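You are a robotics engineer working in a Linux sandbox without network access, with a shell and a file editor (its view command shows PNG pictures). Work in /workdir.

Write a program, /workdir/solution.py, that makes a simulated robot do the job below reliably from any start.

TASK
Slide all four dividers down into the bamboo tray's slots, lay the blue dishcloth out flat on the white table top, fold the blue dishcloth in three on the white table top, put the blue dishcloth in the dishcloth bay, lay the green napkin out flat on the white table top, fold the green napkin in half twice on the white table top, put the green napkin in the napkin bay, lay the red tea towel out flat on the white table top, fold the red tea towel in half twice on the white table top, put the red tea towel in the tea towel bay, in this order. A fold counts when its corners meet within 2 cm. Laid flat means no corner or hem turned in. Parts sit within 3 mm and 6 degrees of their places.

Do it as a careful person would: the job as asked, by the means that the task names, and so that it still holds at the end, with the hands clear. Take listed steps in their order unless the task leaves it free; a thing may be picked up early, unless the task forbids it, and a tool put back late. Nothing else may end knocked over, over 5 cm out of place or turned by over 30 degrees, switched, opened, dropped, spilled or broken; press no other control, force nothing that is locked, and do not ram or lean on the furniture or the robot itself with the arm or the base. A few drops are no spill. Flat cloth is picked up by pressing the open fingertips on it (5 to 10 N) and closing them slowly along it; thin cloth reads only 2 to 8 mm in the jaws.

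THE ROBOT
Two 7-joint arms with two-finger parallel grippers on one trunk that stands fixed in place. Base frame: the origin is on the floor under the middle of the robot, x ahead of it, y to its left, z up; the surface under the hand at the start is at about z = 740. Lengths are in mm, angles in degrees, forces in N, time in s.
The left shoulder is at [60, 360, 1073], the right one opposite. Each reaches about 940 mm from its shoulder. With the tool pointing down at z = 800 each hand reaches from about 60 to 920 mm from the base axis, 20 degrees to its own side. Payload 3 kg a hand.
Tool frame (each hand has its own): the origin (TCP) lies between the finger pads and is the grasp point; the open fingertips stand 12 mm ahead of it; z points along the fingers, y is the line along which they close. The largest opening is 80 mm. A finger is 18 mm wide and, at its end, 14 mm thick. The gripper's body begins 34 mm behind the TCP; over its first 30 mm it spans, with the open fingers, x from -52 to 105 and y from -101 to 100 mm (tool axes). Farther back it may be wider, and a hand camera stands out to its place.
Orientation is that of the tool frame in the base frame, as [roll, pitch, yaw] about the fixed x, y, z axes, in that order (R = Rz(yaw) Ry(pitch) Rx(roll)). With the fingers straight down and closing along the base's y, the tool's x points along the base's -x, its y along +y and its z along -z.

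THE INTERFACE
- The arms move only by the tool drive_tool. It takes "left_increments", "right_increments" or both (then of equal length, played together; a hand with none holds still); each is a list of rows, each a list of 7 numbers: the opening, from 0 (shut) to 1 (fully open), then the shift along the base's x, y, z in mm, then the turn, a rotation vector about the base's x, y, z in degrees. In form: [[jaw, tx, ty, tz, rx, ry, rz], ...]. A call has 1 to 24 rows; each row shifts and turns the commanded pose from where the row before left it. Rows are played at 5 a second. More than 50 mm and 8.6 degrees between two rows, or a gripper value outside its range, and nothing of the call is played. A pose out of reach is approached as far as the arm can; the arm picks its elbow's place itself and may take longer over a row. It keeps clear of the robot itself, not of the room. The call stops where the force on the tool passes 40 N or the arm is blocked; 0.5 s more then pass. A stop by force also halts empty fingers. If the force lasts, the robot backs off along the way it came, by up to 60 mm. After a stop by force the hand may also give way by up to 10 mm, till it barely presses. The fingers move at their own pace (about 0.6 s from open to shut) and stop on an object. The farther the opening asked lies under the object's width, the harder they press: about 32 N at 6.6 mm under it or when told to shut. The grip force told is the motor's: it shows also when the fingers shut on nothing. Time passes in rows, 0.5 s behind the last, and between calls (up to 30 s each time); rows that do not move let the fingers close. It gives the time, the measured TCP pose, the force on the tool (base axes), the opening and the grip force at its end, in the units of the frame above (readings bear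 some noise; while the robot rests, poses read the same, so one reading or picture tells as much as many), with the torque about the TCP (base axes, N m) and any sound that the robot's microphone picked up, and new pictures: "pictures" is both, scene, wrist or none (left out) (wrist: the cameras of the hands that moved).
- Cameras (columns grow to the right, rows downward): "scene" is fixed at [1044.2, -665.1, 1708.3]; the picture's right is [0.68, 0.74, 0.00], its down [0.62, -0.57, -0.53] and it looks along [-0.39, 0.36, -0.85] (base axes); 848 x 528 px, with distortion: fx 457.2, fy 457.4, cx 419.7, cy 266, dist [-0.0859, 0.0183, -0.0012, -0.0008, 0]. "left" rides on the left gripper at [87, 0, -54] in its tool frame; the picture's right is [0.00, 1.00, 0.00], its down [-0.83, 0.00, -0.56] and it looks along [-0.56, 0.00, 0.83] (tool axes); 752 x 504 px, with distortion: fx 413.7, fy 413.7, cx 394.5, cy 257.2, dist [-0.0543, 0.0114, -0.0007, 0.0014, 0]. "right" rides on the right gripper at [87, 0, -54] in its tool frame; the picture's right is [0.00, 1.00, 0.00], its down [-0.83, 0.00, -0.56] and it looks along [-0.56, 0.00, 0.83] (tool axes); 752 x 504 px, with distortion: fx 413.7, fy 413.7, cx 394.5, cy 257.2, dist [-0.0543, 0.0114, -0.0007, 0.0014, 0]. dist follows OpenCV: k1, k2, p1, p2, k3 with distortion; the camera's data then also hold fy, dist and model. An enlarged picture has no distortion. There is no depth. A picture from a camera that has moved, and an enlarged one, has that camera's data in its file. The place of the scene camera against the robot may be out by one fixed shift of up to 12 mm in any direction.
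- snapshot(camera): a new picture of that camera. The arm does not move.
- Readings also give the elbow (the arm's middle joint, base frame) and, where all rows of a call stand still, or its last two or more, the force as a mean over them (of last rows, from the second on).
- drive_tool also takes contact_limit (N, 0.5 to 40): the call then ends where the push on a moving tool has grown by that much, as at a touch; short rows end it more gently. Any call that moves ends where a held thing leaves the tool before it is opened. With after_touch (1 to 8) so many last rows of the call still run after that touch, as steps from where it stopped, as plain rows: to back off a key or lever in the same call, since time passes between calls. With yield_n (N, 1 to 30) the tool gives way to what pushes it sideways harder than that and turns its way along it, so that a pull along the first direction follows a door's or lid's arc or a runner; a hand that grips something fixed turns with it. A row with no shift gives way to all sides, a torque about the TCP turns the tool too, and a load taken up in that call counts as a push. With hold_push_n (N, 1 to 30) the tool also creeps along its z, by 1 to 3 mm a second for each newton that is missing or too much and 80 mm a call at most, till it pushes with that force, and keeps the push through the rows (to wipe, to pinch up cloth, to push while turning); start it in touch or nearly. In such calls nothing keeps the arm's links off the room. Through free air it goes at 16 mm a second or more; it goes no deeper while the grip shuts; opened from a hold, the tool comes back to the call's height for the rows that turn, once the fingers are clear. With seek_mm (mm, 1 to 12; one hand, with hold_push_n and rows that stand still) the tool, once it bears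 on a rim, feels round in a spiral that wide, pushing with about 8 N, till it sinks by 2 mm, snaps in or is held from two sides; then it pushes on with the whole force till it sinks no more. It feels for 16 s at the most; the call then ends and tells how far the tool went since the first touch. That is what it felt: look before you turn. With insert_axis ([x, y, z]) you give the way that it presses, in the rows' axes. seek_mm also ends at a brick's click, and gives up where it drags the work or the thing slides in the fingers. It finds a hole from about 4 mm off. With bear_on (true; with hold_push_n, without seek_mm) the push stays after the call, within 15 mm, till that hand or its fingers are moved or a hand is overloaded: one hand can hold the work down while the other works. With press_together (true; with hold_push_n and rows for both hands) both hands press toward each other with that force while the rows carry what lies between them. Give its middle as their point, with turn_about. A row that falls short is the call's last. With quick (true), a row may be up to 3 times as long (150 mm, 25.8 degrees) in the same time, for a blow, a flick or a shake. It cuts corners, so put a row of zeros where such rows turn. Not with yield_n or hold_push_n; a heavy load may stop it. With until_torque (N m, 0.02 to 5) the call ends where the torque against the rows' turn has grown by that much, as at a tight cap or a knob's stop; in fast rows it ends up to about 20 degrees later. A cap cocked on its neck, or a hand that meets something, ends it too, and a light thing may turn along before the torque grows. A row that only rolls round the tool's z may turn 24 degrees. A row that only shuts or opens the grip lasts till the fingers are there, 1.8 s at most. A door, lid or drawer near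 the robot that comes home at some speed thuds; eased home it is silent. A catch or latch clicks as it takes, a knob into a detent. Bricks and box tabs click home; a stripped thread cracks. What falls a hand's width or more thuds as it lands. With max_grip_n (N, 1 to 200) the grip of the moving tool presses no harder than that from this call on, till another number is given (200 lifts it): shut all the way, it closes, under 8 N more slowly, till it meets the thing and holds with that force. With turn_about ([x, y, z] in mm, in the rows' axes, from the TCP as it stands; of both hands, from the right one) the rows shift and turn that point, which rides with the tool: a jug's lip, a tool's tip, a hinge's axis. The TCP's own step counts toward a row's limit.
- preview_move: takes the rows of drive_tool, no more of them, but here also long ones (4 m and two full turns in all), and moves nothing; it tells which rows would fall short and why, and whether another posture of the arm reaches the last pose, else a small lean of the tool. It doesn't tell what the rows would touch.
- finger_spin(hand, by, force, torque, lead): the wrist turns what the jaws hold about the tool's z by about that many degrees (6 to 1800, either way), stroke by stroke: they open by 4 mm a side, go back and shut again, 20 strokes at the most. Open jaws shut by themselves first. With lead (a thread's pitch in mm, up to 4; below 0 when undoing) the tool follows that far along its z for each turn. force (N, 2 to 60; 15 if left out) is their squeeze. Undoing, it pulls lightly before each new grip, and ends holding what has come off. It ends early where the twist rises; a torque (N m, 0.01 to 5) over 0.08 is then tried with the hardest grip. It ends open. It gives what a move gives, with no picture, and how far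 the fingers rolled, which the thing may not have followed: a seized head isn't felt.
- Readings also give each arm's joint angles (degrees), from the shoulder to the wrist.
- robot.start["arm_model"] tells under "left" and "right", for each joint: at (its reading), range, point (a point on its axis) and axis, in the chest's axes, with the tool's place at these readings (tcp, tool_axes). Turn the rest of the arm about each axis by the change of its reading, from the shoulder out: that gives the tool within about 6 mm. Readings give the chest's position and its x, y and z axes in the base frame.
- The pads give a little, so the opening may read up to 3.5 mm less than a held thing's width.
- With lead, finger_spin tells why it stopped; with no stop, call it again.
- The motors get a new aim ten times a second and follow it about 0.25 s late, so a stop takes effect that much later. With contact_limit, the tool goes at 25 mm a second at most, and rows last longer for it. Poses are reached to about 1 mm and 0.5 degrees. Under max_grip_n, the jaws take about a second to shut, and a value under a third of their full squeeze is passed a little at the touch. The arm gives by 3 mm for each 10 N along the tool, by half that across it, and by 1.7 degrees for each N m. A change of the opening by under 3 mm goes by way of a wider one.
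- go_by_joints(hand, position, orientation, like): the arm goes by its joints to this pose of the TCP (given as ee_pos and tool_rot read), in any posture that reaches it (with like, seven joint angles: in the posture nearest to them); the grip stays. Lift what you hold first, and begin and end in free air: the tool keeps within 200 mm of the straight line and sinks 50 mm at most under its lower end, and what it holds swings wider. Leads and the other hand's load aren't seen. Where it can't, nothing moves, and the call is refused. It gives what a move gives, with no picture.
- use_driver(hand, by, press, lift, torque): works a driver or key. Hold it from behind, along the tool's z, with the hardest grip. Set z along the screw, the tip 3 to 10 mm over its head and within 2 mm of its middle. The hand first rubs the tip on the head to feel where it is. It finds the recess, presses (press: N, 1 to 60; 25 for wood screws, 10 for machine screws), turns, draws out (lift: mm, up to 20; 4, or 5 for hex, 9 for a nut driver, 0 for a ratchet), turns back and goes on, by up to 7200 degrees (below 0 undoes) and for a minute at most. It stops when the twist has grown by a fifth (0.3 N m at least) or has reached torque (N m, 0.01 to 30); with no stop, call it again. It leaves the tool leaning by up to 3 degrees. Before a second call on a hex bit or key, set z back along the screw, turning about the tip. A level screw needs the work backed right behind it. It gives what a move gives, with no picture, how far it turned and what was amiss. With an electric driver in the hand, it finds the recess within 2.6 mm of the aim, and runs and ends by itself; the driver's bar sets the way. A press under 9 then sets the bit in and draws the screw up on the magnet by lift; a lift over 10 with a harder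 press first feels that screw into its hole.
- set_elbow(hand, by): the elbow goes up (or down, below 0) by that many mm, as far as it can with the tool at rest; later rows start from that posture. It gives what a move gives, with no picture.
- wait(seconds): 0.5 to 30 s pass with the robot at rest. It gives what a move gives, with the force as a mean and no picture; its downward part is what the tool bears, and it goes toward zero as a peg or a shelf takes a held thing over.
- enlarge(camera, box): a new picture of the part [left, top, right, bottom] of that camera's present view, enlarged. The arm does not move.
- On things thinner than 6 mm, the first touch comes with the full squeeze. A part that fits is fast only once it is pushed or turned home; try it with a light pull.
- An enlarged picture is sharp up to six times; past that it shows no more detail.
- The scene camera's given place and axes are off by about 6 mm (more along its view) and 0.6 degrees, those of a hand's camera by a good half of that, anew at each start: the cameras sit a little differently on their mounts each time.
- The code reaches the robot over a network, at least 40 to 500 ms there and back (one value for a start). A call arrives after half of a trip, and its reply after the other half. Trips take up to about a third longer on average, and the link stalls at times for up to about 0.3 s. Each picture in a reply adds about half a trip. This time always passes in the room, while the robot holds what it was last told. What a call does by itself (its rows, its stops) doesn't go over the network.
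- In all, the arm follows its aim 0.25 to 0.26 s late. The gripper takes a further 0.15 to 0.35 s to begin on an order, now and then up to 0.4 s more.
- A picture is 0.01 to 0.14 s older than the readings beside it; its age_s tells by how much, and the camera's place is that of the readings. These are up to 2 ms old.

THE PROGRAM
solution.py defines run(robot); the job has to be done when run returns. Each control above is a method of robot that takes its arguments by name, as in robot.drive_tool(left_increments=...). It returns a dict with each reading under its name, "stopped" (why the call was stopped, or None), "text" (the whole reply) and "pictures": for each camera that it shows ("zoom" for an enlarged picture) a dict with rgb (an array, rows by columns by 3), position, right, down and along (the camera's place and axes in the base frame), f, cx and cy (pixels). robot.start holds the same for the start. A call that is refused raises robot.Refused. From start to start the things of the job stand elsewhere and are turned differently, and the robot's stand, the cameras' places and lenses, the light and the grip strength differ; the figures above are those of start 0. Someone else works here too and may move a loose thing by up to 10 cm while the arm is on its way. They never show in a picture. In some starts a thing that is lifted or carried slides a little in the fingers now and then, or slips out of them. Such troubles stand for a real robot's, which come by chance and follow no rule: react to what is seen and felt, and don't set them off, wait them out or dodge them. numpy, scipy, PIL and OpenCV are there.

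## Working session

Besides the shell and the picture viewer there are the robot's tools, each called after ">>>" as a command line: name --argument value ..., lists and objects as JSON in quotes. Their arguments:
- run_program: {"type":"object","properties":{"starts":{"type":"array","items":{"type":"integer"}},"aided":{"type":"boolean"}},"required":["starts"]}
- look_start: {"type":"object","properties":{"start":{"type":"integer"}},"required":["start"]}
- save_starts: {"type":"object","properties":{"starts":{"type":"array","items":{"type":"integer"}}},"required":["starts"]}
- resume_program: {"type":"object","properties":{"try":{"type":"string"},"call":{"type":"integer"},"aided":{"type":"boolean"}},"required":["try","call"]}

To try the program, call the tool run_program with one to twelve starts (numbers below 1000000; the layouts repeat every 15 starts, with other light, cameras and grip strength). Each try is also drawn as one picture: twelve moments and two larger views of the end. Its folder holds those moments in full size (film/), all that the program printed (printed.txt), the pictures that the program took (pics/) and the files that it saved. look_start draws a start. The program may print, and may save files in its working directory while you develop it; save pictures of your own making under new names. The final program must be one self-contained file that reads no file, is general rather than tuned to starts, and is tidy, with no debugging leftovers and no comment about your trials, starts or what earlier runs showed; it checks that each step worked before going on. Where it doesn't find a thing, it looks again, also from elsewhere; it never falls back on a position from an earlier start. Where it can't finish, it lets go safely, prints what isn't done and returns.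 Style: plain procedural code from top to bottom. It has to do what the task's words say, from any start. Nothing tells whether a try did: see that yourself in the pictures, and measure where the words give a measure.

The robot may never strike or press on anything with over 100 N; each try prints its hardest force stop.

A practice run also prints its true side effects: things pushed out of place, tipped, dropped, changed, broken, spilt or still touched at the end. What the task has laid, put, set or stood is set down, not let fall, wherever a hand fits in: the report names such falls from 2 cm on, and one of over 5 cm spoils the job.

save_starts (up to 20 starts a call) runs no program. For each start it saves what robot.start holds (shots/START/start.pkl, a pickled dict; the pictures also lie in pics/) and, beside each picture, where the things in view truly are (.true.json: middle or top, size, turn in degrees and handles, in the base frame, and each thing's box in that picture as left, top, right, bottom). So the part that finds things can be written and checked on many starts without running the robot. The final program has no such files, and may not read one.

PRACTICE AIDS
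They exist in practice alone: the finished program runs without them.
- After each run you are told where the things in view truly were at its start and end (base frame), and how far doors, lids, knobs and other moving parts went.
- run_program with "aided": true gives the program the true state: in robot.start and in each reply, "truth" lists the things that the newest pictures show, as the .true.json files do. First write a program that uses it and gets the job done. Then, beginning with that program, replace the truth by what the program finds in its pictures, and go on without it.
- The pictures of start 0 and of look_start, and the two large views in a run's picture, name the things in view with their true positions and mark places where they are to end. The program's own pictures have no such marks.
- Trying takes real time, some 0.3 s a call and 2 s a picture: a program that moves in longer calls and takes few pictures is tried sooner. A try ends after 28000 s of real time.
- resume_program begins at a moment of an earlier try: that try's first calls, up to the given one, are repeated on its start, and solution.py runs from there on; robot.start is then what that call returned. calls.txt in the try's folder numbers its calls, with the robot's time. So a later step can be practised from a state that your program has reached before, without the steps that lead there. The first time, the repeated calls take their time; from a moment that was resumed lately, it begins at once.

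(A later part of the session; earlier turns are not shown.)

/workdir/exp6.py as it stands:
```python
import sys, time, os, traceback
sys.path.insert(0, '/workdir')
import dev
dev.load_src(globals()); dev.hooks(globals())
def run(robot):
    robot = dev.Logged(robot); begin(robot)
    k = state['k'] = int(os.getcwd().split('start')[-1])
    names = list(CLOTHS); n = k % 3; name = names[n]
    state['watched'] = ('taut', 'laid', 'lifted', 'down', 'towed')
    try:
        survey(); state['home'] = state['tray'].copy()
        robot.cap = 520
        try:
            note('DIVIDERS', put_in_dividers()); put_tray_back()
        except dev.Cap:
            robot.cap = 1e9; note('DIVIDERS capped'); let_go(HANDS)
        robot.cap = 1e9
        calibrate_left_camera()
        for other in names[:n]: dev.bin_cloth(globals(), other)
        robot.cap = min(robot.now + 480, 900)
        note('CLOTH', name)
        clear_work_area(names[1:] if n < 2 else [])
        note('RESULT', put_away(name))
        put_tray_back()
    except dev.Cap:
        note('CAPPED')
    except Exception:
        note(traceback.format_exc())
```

```bash
cd /workdir && cat src/d_dividers.py
```

```text
# ---------------------------------------------------------------- putting the dividers in

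GRIP_HEIGHT = 36.0
CARRY_HEIGHT = TABLE + TRAY_RIM + GRIP_HEIGHT + 22


def survey():
    """Find the table's edge and the tray, and learn how the right camera sits on its mount."""
    views, pose = [], None
    for target, tilt in (((700, -480), 24), ((620, -300), 0), ((620, -650), 0)):
        if pose is None:
            views.append(look("right", target, 500, 0, park("left"), tilts=(tilt,)))
            state["edge"] = table_edge(views)
            pose = None if state["edge"] is None else search_tray(views)
    for _ in range(3):
        if pose is None:
            return False
        views = [look("right", pose[:2] + [20, 0], 420, 170),
                 look("right", pose[:2] + [0, 20], 420, 90),
                 look("right", pose[:2] + [-100, 20], 300, 50, tilts=(34,)),
                 look("right", pose[:2] + [-110, 0], 380, 0, tilts=(20,))]
        pose = search_tray(views[1:2])
        if pose is not None:
            pose = fit_outline(views[1:2], TRAY, pose, (16, 6))[0]
            pose, points, mount = fit_outline(views, TRAY, pose, (14, 8, 4, 2), calibrate=True)
            views = [remounted(v, mount) for v in views]
            if all(len(fit_outline([v], TRAY, pose, (2,), free=[])[1]) > 30 for v in views):
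                break
    else:
        return False
    state["mount"]["right"] = mount
    state["edge"] = table_edge(views) or state["edge"]
    state["tray"] = pose
    labels = [placed(pose, [[(side * x + dx, y, TRAY_FLOOR) for y in range(-44, 45, 2)]
                            for x, _ in BAYS.values() for dx in (-5, 0, 5)]) for side in (1, -1)]
    lettering = [np.abs(np.diff(sample(views[1]["logs"], project(views[1], p))[..., 0], 2)).mean() for p in labels]
    state["way round"] = 1 if lettering[0] > lettering[1] else -1
    note("calibrated", pose, len(points), mount, lettering, state["edge"])
    return True


def locate_tray():
    """Measure the tray's pose anew; gives the picture, or None where the tray isn't found."""
    for height, yaw in ((420, 90), (480, 150), (500, 30)):
        view = look("right", state["tray"][:2] + [0, 20], height, yaw)
        pose, points, _ = fit_outline([view], tray_shape(), state["tray"], (10, 4, 2))
        if not tray_is_pinned(points):
            pose = search_tray([view])
            if pose is None:
                continue
            pose, points, _ = fit_outline([view], tray_shape(), pose, (24, 10, 4, 2))
        if tray_is_pinned(points):
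            state["tray"] = pose
            note("tray", pose[[0, 1, 3]], len(points))
            return view
    return None


def slot_place(n, tray=None):
    return placed(state["tray"] if tray is None else tray, [slot_offset(n), 0, 0])


def holds(hand, width):
    return abs(opening(hand) - width) < 4


def let_go_of_wood(hand="right", gap=28):
    go(way(hand, jaw=gap), way(hand, at(aim(hand)[0], max(aim(hand)[0][2], CARRY_HEIGHT) + 10), speed=200))


def slide_tray(goal):
    """Slide the tray over the table to a pose, by the seated divider that is best in reach."""
    def ease(n):
        ends = [slot_place(n, pose) + (TRAY_RIM + 30) * UP for pose in (state["tray"], goal)]
        return min(0, *[reach_margin("right", p, DOWN) for p in ends]) - abs(slot_offset(n)) / 50

    n = max(state["filled"], key=ease)
    grip, R = slot_place(n) + (TRAY_RIM - 3) * UP, tool(state["tray"][3] + 90)
    go(way("right", at(grip, CARRY_HEIGHT), R, 28, speed=450))
    if not go(way("right", grip + 22 * UP), way("right", grip, speed=60))["stopped"]:
        go(way("right", jaw=0))
        if holds("right", DIVIDER_THICKNESS):
            go(way("right", at(slot_place(n, goal), grip[2]), tool(goal[3] + 90), speed=110))
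            state["tray"] = goal.copy()
    let_go_of_wood()


def finger_room(p, R, gap, others):
    """How far the open fingers stay from the tray and from the other dividers."""
    points = [(x, side * (gap / 2 + y), z) for x in (-9, 9) for side in (-1, 1)
              for y, z in ((0, 12), (7, 12), (14, 12), (7, 4), (14, 4), (14, -4), (19, -11), (24, -18), (12, -18), (30, -28))]
    things = [(tray_shape(), state["tray"])] + [(DIVIDER, other) for other in others]
    return min(distance_to(shape, pose, p + np.array(points) @ R.T).min() for shape, pose in things)


def free_spot(views, others):
    """The pose in which a divider could stand clear of everything, where both hands reach it."""
    box = (state["edge"] + 15, 800, state["tray"][1] + 100, state["tray"][1] + 700)
    grid = plane_grid(box, TABLE + 20, 5.0)
    free = (table_map(views, box, TABLE, 5.0, lambda logs: is_table(logs) | is_walnut(logs, 55)) > 0.4) & ~inside_tray(grid, 5)
    for other in others:
        free &= distance_to(DIVIDER, other, grid) > 3
    room = 5 * ndimage.distance_transform_edt(np.pad(ndimage.binary_closing(free, iterations=1), 1))[1:-1, 1:-1]
    far = np.maximum(np.linalg.norm(grid[..., :2] + [0, 55] - SHOULDER["left"][:2], axis=-1) - 740, 0)
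    best = (-np.inf, None)
    for yaw in range(60, 121, 3):
        line = np.zeros((61, 61), bool)
        line[tuple(np.int32(np.outer(heading(yaw)[:2], np.arange(-30, 31)) + 30.5))] = True
        score = np.minimum(ndimage.minimum_filter(room, footprint=line, mode="constant"), 55) - far / 3 - abs(yaw - 90) / 8
        if score.max() > best[0]:
            best = (score.max(), np.r_[grid.reshape(-1, 3)[score.argmax()], yaw, 0, 0])
    return best[1]


def stand_divider_down(hand, spot, R):
    """Stand the held divider on the table with the fingers over this spot, pressed level, and let go."""
    height = max(aim(hand)[0][2], CARRY_HEIGHT + 20)
    go(way(hand, at(aim(hand)[0], height), speed=120), way(hand, at(spot, height), R, speed=200))
    if opening(hand) > 8:
        go(way(hand, at(spot, TABLE + 75), speed=120))
        go(way(hand, at(spot, TABLE + FINGERTIP + 1), speed=25), contact_limit=8)
    let_go_of_wood(hand, max(opening(hand) + 12, 24))


def fetch_divider(pose):
    """Draw a divider that stands beyond upright reach nearer, with the hand leaning out to it."""
    yaw = pose[3] % 180
    choices = [(lean, along) for lean in range(0, 23, 2) for along in sorted(range(-120, 121, 20), key=abs)]
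    choices.sort(key=lambda c: c[0] + abs(c[1]) / 12)
    margins = [reach_margin("right", placed(pose, [along, 0, 13]), tool(yaw, lean, yaw - 90)) for lean, along in choices]
    lean, along = choices[int(np.argmax(np.minimum(margins, 1)))]
    grip, R = placed(pose, [along, 0, 13]), tool(yaw, lean, yaw - 90)
    note("fetch", pose[[0, 1, 3]], lean, along)
    go(way("right", grip - 80 * R[:, 2] - 15 * heading(yaw - 90), R, 44, speed=450))
    if not go(way("right", grip - 25 * R[:, 2]), way("right", grip, speed=100))["stopped"]:
        go(way("right", jaw=0))
        if holds("right", DIVIDER_THICKNESS):
            nearer = grip + [min(720 - pose[0], -60), 10, 1]
            go(way("right", grip + [-25, 0, 2], speed=80), way("right", nearer, tool(yaw), speed=120))
            go(way("right", nearer - 10 * UP, speed=25), contact_limit=4)
    let_go_of_wood(gap=36)


def pick_divider(pose):
    """Measure a standing divider from right above, and lift it by its middle. Gives its pose, or None."""
    view = look("right", pose, 390, pose[3] % 180)
    near = standing_dividers([view], (pose[0] - 150, pose[0] + 150, pose[1] - 250, pose[1] + 250))
    near.sort(key=lambda p: distance_to(DIVIDER, p, pose[:3]))
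    if not near or np.linalg.norm(near[0][:2] - pose[:2]) > 40:
        return None
    pose, points, _ = fit_outline([view], DIVIDER, near[0], (3, 2))
    note("pick", pose[[0, 1, 3]], len(points), (points[:, 1] > 5).sum(), (points[:, 1] < -5).sum(), (points[:, 0] > 149).sum(), (points[:, 0] < -149).sum())
    if min((points[:, 1] > 5).sum(), (points[:, 1] < -5).sum()) < 5 or (np.abs(points[:, 0]) > 149).sum() < 3:
        return None
    grip, R = at(pose, TABLE + GRIP_HEIGHT), tool(pose[3] % 180)
    gap = next((gap for gap in (34, 28, 23) if finger_room(grip, R, gap, near[1:]) > 5), 19)
    go(way("right", grip + 100 * UP, R, 60, speed=450), pictures="wrist")
    again, points, _ = fit_outline([view_of("right")], DIVIDER, pose, (10, 4))
    if len(points) < 12 or (np.abs(own_axes(pose, again[:3]))[:2] > [18, 6]).any():
        note("   again", again - pose, len(points))
        return None
    go(way("right", grip + 22 * UP, jaw=gap), way("right", rows=1))
    if not go(way("right", grip + 12 * UP), way("right", grip, speed=60))["stopped"]:
        go(way("right", jaw=0))
        if holds("right", DIVIDER_THICKNESS):
            state["off middle"] = (position("right") - pose[:3]) @ heading(pose[3] % 180)
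            state["grip height"] = position("right")[2] - TABLE
            room = min([distance_to(DIVIDER, other, spine(pose)).min() for other in near[1:]], default=100)
            inward = np.clip(state["edge"] + 75 - spine(pose)[:, 0].min(), 0, max(room - 30, 0))
            pose[0] += inward
            go(way("right", grip + [inward, 0, 1], speed=120), way("right", at(pose, CARRY_HEIGHT), speed=150))
            return pose
    let_go_of_wood(gap=gap)
    return None


def insert_divider(n):
    """Slide the held divider into slot n.

    It is rolled and tipped so that one lower corner dips between the ribs, shifted along itself till that end meets
    the wall, levelled, shifted across till it meets the ribs, and then stood upright and pushed down."""
    yaw = state["tray"][3]
    across, along = heading(yaw), heading(yaw + 90)
    upright = tool(yaw + 90)
    low_edge = upright.T @ (-6 * across - state["grip height"] * UP)
    middle = slot_place(n) + state["off middle"] * along

    def rolled(edge, roll, tip=0.0, **pace):
        R = turn(across, -tip) @ tool(yaw + 90, roll, yaw)
        return way("right", edge - R @ low_edge, R, **pace)

    edge = middle - 3 * across + (TRAY_RIM + 1.2) * UP
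    before, beyond = edge - 5.5 * along, edge + 4.5 * along
    if holds("right", DIVIDER_THICKNESS):
        go(way("right", at(middle, CARRY_HEIGHT), upright, speed=220), rolled(before + 12 * UP, 15, 2), rolled(before, 15, 2, rows=3),
           rolled(before, 15, 2), rolled(beyond, 15, 2, rows=5), rolled(beyond - 4.5 * UP, 15, rows=3))
    if not holds("right", DIVIDER_THICKNESS):
        return False
    z0, f0 = position("right")[2], np.r_[state["reply"]["right_force"], state["reply"]["right_torque"][0] * 10]
    edge = beyond - 4.5 * UP
    go(rolled(edge, 15, rows=3), rolled(edge - 2 * along - 11 * across, 15, rows=7), hold_push_n=3)
    z1, f1 = position("right")[2], np.r_[state["reply"]["right_force"], state["reply"]["right_torque"][0] * 10]
    edge = aim("right")[0] + aim("right")[1] @ low_edge
    go(*[rolled(edge, roll) for roll in (12, 9, 6, 3, 0)], hold_push_n=3)
    z2 = position("right")[2]
    seat = TABLE + TRAY_FLOOR + state["grip height"]
    if holds("right", DIVIDER_THICKNESS):
        go(way("right", at(aim("right")[0] + 0.5 * across, seat - 6), upright, speed=25), contact_limit=8)
    note("insert", n, np.round([z1 - z0, z2 - z0, position("right")[2] - seat], 1), f0, f1, state["reply"]["right_torque"][0], opening("right"))
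    if not holds("right", DIVIDER_THICKNESS) or position("right")[2] > seat + 4:
        return False
    go(way("right", at(middle, seat), speed=25))
    let_go_of_wood()
    return True


def turn_divider_over(spot):
    """Pass a divider that the right hand holds flat to the left one, which stands it on its edge."""
    giving, taking = tool(180, 45, 90), tool(0, 45, -90)
    p = np.array([700.0, state["tray"][1] + TRAY_WIDTH + 70, 880.0])
    grip = p + [-110, 0, 0] + 6 * giving[:, 2] - 10 * taking[:, 2]
    go(way("right", at(p, 900), tool(135), speed=200), both(way("right", p, giving), way("left", grip - 130 * taking[:, 2], taking, 64)))
    if holds("right", DIVIDER_HEIGHT):
        go(way("left", grip, speed=100))
        go(way("left", jaw=0))
    note("handover", opening("left"), opening("right"), state["reply"]["left_force"])
    if holds("left", DIVIDER_THICKNESS):
        go(way("right", jaw=75), way("right", p - 80 * giving[:, 2], speed=150), way("right", p + [-60, -230, 130], tool(110), speed=400))
        go(way("left", R=tool(0)))
        stand_divider_down("left", spot[:3] + (110 - state["off middle"]) * heading(spot[3]), tool(spot[3] - 180))
    else:
        go(way("left", jaw=70), way("left", grip - 130 * taking[:, 2]), park("left"))
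        stand_divider_down("right", spot[:3] - state["off middle"] * heading(spot[3]), tool(spot[3]))
    go(way("left", at(aim("left")[0], 950), jaw=80, speed=400), park("left"))


def shift_stray(pose, height, standing):
    """Press on a divider that the fingers can't take, and draw it into reach, or toward the side with more room."""
    def room(p):
        return min(distance_to(shape, place, at(p, TABLE + 40)) for shape, place in
                   [(tray_shape()[3:] or tray_shape(), state["tray"])] + [(DIVIDER, other) for other in standing])

    top, yaw = pose[:3] + height / 2 * UP, pose[3] % 180
    beyond = -reach_margin("right", top + 40 * UP, DOWN)
    if beyond < 10:
        shift, R = max((side * 28 * heading(yaw + 90) for side in (1, -1)), key=lambda s: room(top + 0.6 * s)), tool(yaw)
    elif inside_tray(top) and state["filled"] and state["tray"][0] > state["edge"] + 150:
        slide_tray(state["tray"] - [min(beyond + 30, state["tray"][0] - state["edge"] - 110), 0, 0, 0, 0, 0])
        return True
    else:
        behind = state["tray"][1] + TRAY_WIDTH / 2 + 25 - spine(pose)[:, 1].min()
        shift = np.array([0, behind + 10, 0]) if behind > 15 and not inside_tray(top) else np.array([-beyond - 50, 0, 0])
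        top = top + 40 * (shift[1] > 0) * heading(yaw)
        R = reaching("right", top + np.maximum(shift, 0) + 20 * UP, tool(180))
    go(way("right", top - 80 * R[:, 2], R, 0, speed=450), way("right", top - (FINGERTIP + 15) * R[:, 2], speed=120))
    go(way("right", rows=10), hold_push_n=5)
    go(way("right", aim("right")[0] + shift, speed=max(np.linalg.norm(shift) / 4, 30)), hold_push_n=5)
    go(way("right", aim("right")[0] - 90 * R[:, 2]))
    return True


def rescue_divider(views, standing):
    """Find a divider that lies or leans somewhere, and stand it on the table. Gives whether one was moved."""
    y = state["tray"][1]
    views = views + [look("right", (x, y + 40), 430, 90) for x in (500, 640, 800)]
    for shape in DIVIDER_SHAPES:
        strays = stray_dividers(views, shape, (250, 1100, y - 260, y + 700), standing)
        note("strays", np.round(strays, 1).tolist())
        if strays:
            break
    else:
        return False
    pose, yaw = strays[0], strays[0][3] % 180
    close = [look("right", pose[:3] + side * heading(yaw + 90), 380, yaw) for side in (120, 0)]
    box = (pose[0] - 180, pose[0] + 180, pose[1] - 220, pose[1] + 220)
    guesses = [pose, pose + [0, 0, 0, 0, 0, 90]] + stray_dividers(close, shape, box, standing)[:1]
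    strays = best_dividers(close + views, shape, guesses, (8, 4, 2), ANYHOW, 0.5, standing)
    note("closer", np.round(strays, 1).tolist())
    if not strays:
        return False
    pose, yaw = strays[0], strays[0][3] % 180
    axis = axes_of(pose)[:, 0] * -np.sign(axes_of(pose)[:, 0] @ heading(yaw))
    sine, cosine = np.abs(heading(pose[5])[1::-1])
    width, height = 12 * cosine + 41 * sine, 41 * cosine + 12 * sine
    flat, choices = width > height, []
    R = tool(yaw, np.clip(-math.degrees(math.asin(axis[2])), -10, 16) * (width > height), yaw)
    for along in range(-15, 91, 15) if flat else range(-75, 76, 15):
        p = pose[:3] + along * axis + (height / 2 - 6) * UP
        p[2] = max(p[2], TABLE + FINGERTIP + 1.5 + TRAY_FLOOR * inside_tray(p, 35))
        for play in (22, 15, 9):
            room = min(finger_room(p, R, width + play, standing), play / 2, reach_margin("right", p, R) + 15)
            choices.append((room - abs(along - 55 * flat) / 30, room, along, width + play, p))
    _, room, along, gap, grip = max(choices, key=lambda c: c[0])
    note("rescue", flat, room, along, gap, grip)
    if room < 1:
        return shift_stray(pose, height, standing)
    spot = free_spot(views, standing)
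    note("spot", spot)
    go(way("right", grip + 70 * UP, R, gap, speed=450), way("right", grip + 30 * UP))
    go(way("right", grip, speed=25), contact_limit=10)
    go(way("right", jaw=0))
    state["off middle"] = along
    note("gripped", opening("right"), position("right") - grip)
    if opening("right") > 8:
        go(way("right", at(grip, max(grip[2] + 40, CARRY_HEIGHT) + 45), speed=100))
    if holds("right", DIVIDER_HEIGHT):
        turn_divider_over(spot)
    elif opening("right") > 8:
        stand_divider_down("right", spot[:3] - along * heading(spot[3]), tool(spot[3]))
    else:
        let_go_of_wood()
    return True


def put_in_dividers():
    """Fill the four slots, nearest first; the tray is drawn nearer for a slot beyond reach."""
    filled, waiting, doubt, fruitless = state["filled"], [], False, 0
    for _ in range(40):
        if len(filled) == 4 or fruitless == 3:
            break
        if not waiting:
            y = state["tray"][1] + TRAY_WIDTH / 2 + 210
            views = [look("right", (x + 50 * fruitless, y), 430, 90 - 25 * fruitless, tilts=(12, 24, 34)) for x in (540, 760)]
            waiting = standing_dividers(views, (0, 1100, y - 320, y + 420), 1.6 if doubt else 0.8)
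            note("loose", np.round(waiting, 1)[:, [0, 1, 3]].tolist() if waiting else [])
            doubt = False
            if len(waiting) + len(filled) < 4 and locate_tray() is not None and rescue_divider(views, waiting):
                waiting, fruitless = [], 0
                continue
            fruitless = 0 if waiting else fruitless + 1
            if not waiting:
                continue
        waiting.sort(key=lambda p: reach_margin("right", p[:3], DOWN) - 130 * (spine(p)[:, 0].min() < state["edge"] + 40))
        pose = waiting.pop()
        if reach_margin("right", at(pose, TABLE + GRIP_HEIGHT + 100), DOWN) < 8:
            fetch_divider(pose)
            waiting = []
            continue
        n = min((k for k in range(4) if k not in filled), key=lambda k: slot_place(k)[0])
        short = next(d for d in range(0, 600, 5) if reach_margin("right", at(slot_place(n), CARRY_HEIGHT) - [d, 0, 0], DOWN) > -3)
        if short and filled and locate_tray() is not None:
            slide_tray(state["tray"] - [short + 10, 0, 0, 0, 0, 0])
        if locate_tray() is None:
            break
        pose = pick_divider(pose)
        if pose is not None and insert_divider(n):
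            filled.append(n)
            continue
        waiting, doubt = [], pose is None
        if holds("right", DIVIDER_THICKNESS):
            stand_divider_down("right", pose, tool(pose[3] % 180))
        else:
            go(way("right", at(aim("right")[0], CARRY_HEIGHT + 60)))
    return len(filled) == 4


def put_tray_back():
    for _ in range(3):
        if not state["filled"] or locate_tray() is None or (np.abs(state["tray"] - state["home"])[ON_TABLE] < [8, 8, 3]).all():
            break
        slide_tray(state["home"])


def calibrate_left_camera():
    """Learn how the left camera sits on its mount, from the tray, whose pose is known."""
    x, y = state["tray"][0], max(state["tray"][1] + 380, -80)
    go(way("right", [330, -620, 1100], tool(60), speed=450))
    views = []
    for eye, yaw, tilt in (((x - 130, y, 1060), -90, 34), ((x - 250, y - 40, 1100), -50, 34), ((x - 110, y + 20, 1150), -110, 28)):
        go(way("left", *camera_pose(eye, yaw, tilt), 80, speed=450), pictures="wrist")
        views.append(view_of("left"))
    _, points, mount = fit_outline(views, tray_shape(), state["tray"], (14, 8, 4, 2), [], True)
    if len(points) > 150 and np.abs(mount[:3]).max() < 11:
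        state["mount"]["left"] = mount
    note("left", len(points), mount)
```

```bash
cd /workdir && wc -l src/*.py dev.py exp6.py exp7.py fake4.py build.py && cat src/a_motion.py src/b_camera.py
```

```text
   187 src/a_motion.py
   116 src/b_camera.py
   240 src/c_wood.py
   377 src/d_dividers.py
   136 src/e_outline.py
   197 src/f_handling.py
   259 src/g_flatten.py
   200 src/h_folding.py
    35 src/i_run.py
   165 dev.py
    28 exp6.py
    30 exp7.py
    54 fake4.py
     8 build.py
  2032 total
import itertools
import math

import cv2
import numpy as np
from scipy import ndimage, optimize
from scipy.spatial.transform import Rotation

# Lengths are in mm, angles in degrees, forces in N; places are in the robot's base frame.
HANDS = ("left", "right")
DOWN = np.diag([-1.0, 1.0, -1.0])
UP = np.array([0.0, 0.0, 1.0])
SHOULDER = {"left": np.array([60.0, 360.0, 1073.0]), "right": np.array([60.0, -360.0, 1073.0])}
CAMERA_IN_TOOL = np.array([87.0, 0.0, -54.0])
CAMERA_PITCH = 34.3
FINGERTIP = 12.0
TABLE = 740.0

state = {}


# ---------------------------------------------------------------- geometry

def unit(v):
    return np.asarray(v, float) / max(np.linalg.norm(v), 1e-9)


def heading(angle):
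    return np.array([math.cos(math.radians(angle)), math.sin(math.radians(angle)), 0.0])


def bearing(v):
    return math.degrees(math.atan2(v[1], v[0]))


def wrap(angle, period=360.0):
    return (angle + period / 2) % period - period / 2


def turn(axis, angle):
    return Rotation.from_rotvec(unit(axis) * angle, degrees=True).as_matrix()


def at(p, z):
    return np.array([p[0], p[1], z], float)


def tool(yaw, lean=0.0, toward=0.0):
    """Fingers down, turned by yaw, their tips then swung by lean toward the given bearing."""
    return turn(heading(toward - 90), lean) @ turn(UP, yaw) @ DOWN


def reach_margin(hand, p, R):
    """How much farther the arm could stretch at this tool pose."""
    flange = np.asarray(p) - 207 * R[:, 2] - SHOULDER[hand]
    along = flange @ R[:, 2]
    return 700 - math.hypot(along, np.linalg.norm(flange - along * R[:, 2]) - 88)


# ---------------------------------------------------------------- motion

def position(hand):
    return np.array(state["reply"][hand + "_ee_pos"], float)


def orientation(hand):
    return Rotation.from_euler("xyz", state["reply"][hand + "_tool_rot"], degrees=True).as_matrix()


def opening(hand):
    return state["reply"][hand + "_grip_width"]


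def aim(hand):
    return state["aim"][hand]


def take_reply(reply):
    """Keep the newest readings, and hold the tracked aim of each hand close to where it really is."""
    state["reply"] = reply
    for hand in HANDS:
        p, R, jaw = aim(hand)
        miss = position(hand) - p
        twist = Rotation.from_matrix(orientation(hand) @ R.T).as_rotvec()
        gain = 1.0 if np.linalg.norm(miss) > 2.5 or np.linalg.norm(twist) > 0.02 else 0.3
        state["aim"][hand] = (p + gain * miss, Rotation.from_rotvec(gain * twist).as_matrix() @ R, jaw)
    return reply


def way(hand, p=None, R=None, jaw=None, speed=240.0, rows=1):
    """A waypoint of one hand; what is left out stays as it is. jaw is the opening in mm."""
    return {hand: (p, R, jaw), "speed": speed, "rows": rows}


def both(*ways):
    """Waypoints of different hands, to be reached together."""
    joined = {key: value for w in ways for key, value in w.items()}
    return {**joined, "speed": min(w["speed"] for w in ways), "rows": max(w["rows"] for w in ways)}


def yaw_and_swing(hand, R):
    """An orientation as a turn about the vertical, within the wrist's range, followed by a swing of the fingers."""
    quaternion = Rotation.from_matrix(R @ DOWN).as_quat()
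    middle = 40.0 if hand == "right" else -40.0
    yaw = middle + wrap(2 * bearing(quaternion[[3, 2]]) - middle)
    return np.r_[yaw, Rotation.from_matrix(R @ tool(yaw).T).as_rotvec(degrees=True)]


def go(*ways, pictures=None, tries=3, **options):
    """Drive through the waypoints in as few calls as possible; a plain move that falls short is taken up again."""
    hands = [h for h in HANDS if any(h in w for w in ways)]
    quick = any(w["speed"] > 250 for w in ways)
    now = dict(state["aim"])
    steps = []
    for w in ways:
        legs, count = {}, w["rows"]
        for h in hands:
            goal = [now[h][i] if v is None else v for i, v in enumerate(w.get(h, (None,) * 3))]
            legs[h] = [np.r_[p, yaw_and_swing(h, R), jaw] for p, R, jaw in (now[h], goal)]
            change = legs[h][1] - legs[h][0]
            count = max(count, math.ceil(np.linalg.norm(change[:3]) * 5 / w["speed"] - 1e-6),
                        math.ceil(1.1 * np.linalg.norm(change[3:7]) / (8.0 * max(1.0, w["speed"] / 250))))
        for k in range(count):
            rows = {}
            for h, (first, last) in legs.items():
                v = first + (last - first) * (k + 1) / count
                R = Rotation.from_rotvec(v[4:7], degrees=True).as_matrix() @ tool(v[3])
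                spin = Rotation.from_matrix(R @ now[h][1].T).as_rotvec(degrees=True)
                rows[h] = [float(np.clip(v[7] / 80, 0, 1)), *map(float, v[:3] - now[h][0]), *map(float, spin)]
                now[h] = (v[:3], R, v[7])
            steps.append((rows, dict(now)))
    for first in range(0, len(steps), 24):
        part = steps[first:first + 24]
        arguments = {h + "_increments": [rows[h] for rows, _ in part] for h in hands}
        if pictures and first + 24 >= len(steps):
            arguments["pictures"] = pictures
        state["aim"] = {**state["aim"], **{h: part[-1][1][h] for h in hands}}
        reply = take_reply(state["robot"].drive_tool(**arguments, **options, **({"quick": True} if quick else {})))
        if reply["stopped"]:
            break
        misses = [max(np.linalg.norm(position(h) - aims[h][0]) for h in hands) for _, aims in part]
        if misses[-1] > 15 and tries > 1 and not options:
            note("short", np.round(misses), tries)
            rest = steps[first + int(np.argmin(misses)):]
            return go(*[both(*[way(h, *aims[h]) for h in hands]) for _, aims in rest], pictures=pictures, tries=tries - 1)
    return reply


def begin(robot):
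    state.update(robot=robot, reply=robot.start, aim={}, filled=[], mount={h: np.zeros(6) for h in HANDS})
    for hand in HANDS:
        shut = robot.start[hand + "_finger_force"] > 5
        state["aim"][hand] = (position(hand), orientation(hand), 0.0 if shut else min(opening(hand), 80.0))


def camera_pose(p, yaw, tilt=0.0):
    """The tool pose that puts a hand's camera at p, looking down; tilt swings its view toward yaw."""
    R = tool(yaw, tilt - CAMERA_PITCH, yaw)
    return np.asarray(p, float) - R @ CAMERA_IN_TOOL, R


def park(hand):
    side = 1 if hand == "left" else -1
    return way(hand, [420, 470 * side, 1050], tool(0), speed=450)


def unwind(hand):
    """Bring an arm whose shoulder has wound itself round back to its plain posture; the hand has to be in free air."""
    if abs(state["reply"][hand + "_joint angles"][2]) > 60:
        note("unwind", hand, state["reply"][hand + "_joint angles"])
        try:
            take_reply(state["robot"].go_by_joints(hand=hand, position=[630, 340 if hand == "left" else -340, 1010],
                                                   orientation=[180, 0, 180], like=[0, 10, 0, 115, 0, 55, 0]))
        except state["robot"].Refused:
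            pass


def viewpoint(hand, target, height, yaw, tilts=(0, 12, 24, 34)):
    """A tool pose in reach from which the camera has the target in view, as steeply as can be."""
    inward = unit(at(SHOULDER[hand] - at(target, 0), 0))
    for shift in range(0, 600, 20):
        for tilt in tilts:
            eye = at(target, TABLE + height) - heading(yaw) * height * math.tan(math.radians(tilt)) * 0.85
            p, R = camera_pose(eye + shift * inward, yaw, tilt)
            if reach_margin(hand, p, R) > 8:
                return p, R
    return p, R


# ---------------------------------------------------------------- cameras

def project(cam, points):
    """Pixel coordinates of points of the base frame."""
    d = np.asarray(points, float) - cam["position"]
    depth = np.maximum(d @ cam["along"], 1.0)
    x, y = np.clip(d @ cam["right"] / depth, -1.4, 1.4), np.clip(d @ cam["down"] / depth, -1.4, 1.4)
    if cam.get("dist") is not None:
        k1, k2, p1, p2, k3 = cam["dist"]
        r2 = x * x + y * y
        gain = 1 + r2 * (k1 + r2 * (k2 + r2 * k3))
        x, y = (x * gain + 2 * p1 * x * y + p2 * (r2 + 2 * x * x),
                y * gain + p1 * (r2 + 2 * y * y) + 2 * p2 * x * y)
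    return np.stack([cam["f"] * x + cam["cx"], cam.get("fy", cam["f"]) * y + cam["cy"]], -1)


def sample(image, pixels, outside=0):
    """Values of a picture at an array of pixel coordinates."""
    pixels = np.asarray(pixels, np.float32)
    grid = pixels.reshape(-1, pixels.shape[-2], 2)
    values = cv2.remap(image, grid, None, cv2.INTER_LINEAR, borderValue=(outside,) * 3)
    return values.reshape(pixels.shape[:-1] + image.shape[2:])


def plane_grid(box, z, step=1.0):
    """Points of a level plane; rows run along x and columns along y."""
    xs, ys = np.meshgrid(np.arange(box[0], box[1], step), np.arange(box[2], box[3], step), indexing="ij")
    return np.stack([xs, ys, np.full_like(xs, z, dtype=float)], -1)


def remounted(cam, mount):
    """The camera shifted and turned in its own axes by three lengths and three angles."""
    axes = np.column_stack([cam["right"], cam["down"], cam["along"]])
    turned = axes @ Rotation.from_rotvec(mount[3:], degrees=True).as_matrix()
    return {**cam, "position": cam["position"] + axes @ mount[:3],
            "right": turned[:, 0], "down": turned[:, 1], "along": turned[:, 2]}


def finger_mask(cam, gap):
    """The pixels of a hand's camera that its own fingers may cover."""
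    c, s = math.cos(math.radians(CAMERA_PITCH)), math.sin(math.radians(CAMERA_PITCH))
    own = {**cam, "position": CAMERA_IN_TOOL, "right": np.array([0.0, 1.0, 0.0]),
           "down": np.array([-c, 0.0, -s]), "along": np.array([-s, 0.0, c])}
    mask = np.zeros(cam["rgb"].shape[:2], np.uint8)
    for side in (-1, 1):
        corners = [(x, side * (gap / 2 + y), z) for x in (-12, 12)
                   for y, z in ((-4, 14), (17, 14), (-4, -10), (18, -3), (4, -30), (38, -30))]
        cv2.fillConvexPoly(mask, cv2.convexHull(np.int32(project(own, corners))), 1)
    return mask > 0


def make_view(cam, valid):
    """A picture with the table's colour taken as white; valid marks the pixels that can be trusted."""
    rgb = cam["rgb"].astype(np.float32) + 4
    spread = np.log(rgb.max(2) / rgb.min(2))
    light = rgb.mean(2)
    pale = valid & (spread < 0.33) & (light > 0.6 * np.percentile(light[valid], 90)) & (rgb.max(2) < 250)
    white = np.median(rgb[pale], 0) if pale.sum() > 2000 else np.full(3, np.percentile(light, 90))
    colour = (rgb / white).astype(np.float32)
    logs = np.log(cv2.GaussianBlur(colour, (0, 0), 0.7))
    return {**cam, "colour": colour, "logs": logs, "valid": valid.astype(np.float32)}


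def view_of(hand):
    """The newest picture of a hand's camera, ready for measuring."""
    cam = remounted(state["reply"]["pictures"][hand], state["mount"][hand])
    return make_view(cam, ~finger_mask(cam, opening(hand)))


def scene_view(corners):
    """A new picture of the scene camera, ready for measuring the part of the table within these corners."""
    cam = state["robot"].snapshot(camera="scene")["pictures"]["scene"]
    return make_view(cam, cv2.fillConvexPoly(np.zeros(cam["rgb"].shape[:2], np.uint8), np.int32(project(cam, corners)), 1) > 0)


def look(hand, target, height, yaw, *others, tilts=(0, 12, 24, 34)):
    """Bring a hand's camera over the target and take a picture; others are waypoints of the other hand."""
    go(both(way(hand, *viewpoint(hand, target, height, yaw, tilts), 80, speed=450), *others), pictures="wrist")
    return view_of(hand)


def seen(view, points):
    return sample(view["valid"], project(view, points)) > 0.99


def hue_and_depth(logs):
    """The hue (0 is red, 45 orange, 90 yellow) and the depth of a colour, whatever the light on it."""
    red, yellow = logs[..., 0] - logs[..., 1], logs[..., 1] - logs[..., 2]
    return np.degrees(np.arctan2(yellow, red)), np.hypot(red, yellow)


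def is_bamboo(logs):
    hue, depth = hue_and_depth(logs)
    return (hue > 47) & (hue < 80) & (depth > 0.3)


def is_walnut(logs, yellowest=44):
    hue, depth = hue_and_depth(logs)
    return (hue > 8) & (hue < yellowest) & (depth > 0.17)


def is_table(logs):
    return (np.ptp(logs, axis=-1) < 0.22) & (logs.mean(-1) > -1.1)


def table_map(views, box, z, step, test):
    """Per point of a level plane, the share of the pictures showing it in which it passes the test; nan if none does."""
    grid = plane_grid(box, z, step)
    votes, count = 0.0, 0.0
    for view in views:
        pixels = project(view, grid)
        shown = sample(view["valid"], pixels) > 0.99
        votes, count = votes + shown * test(sample(view["logs"], pixels)), count + shown
    return np.where(count > 0, votes / np.maximum(count, 1), np.nan)
```

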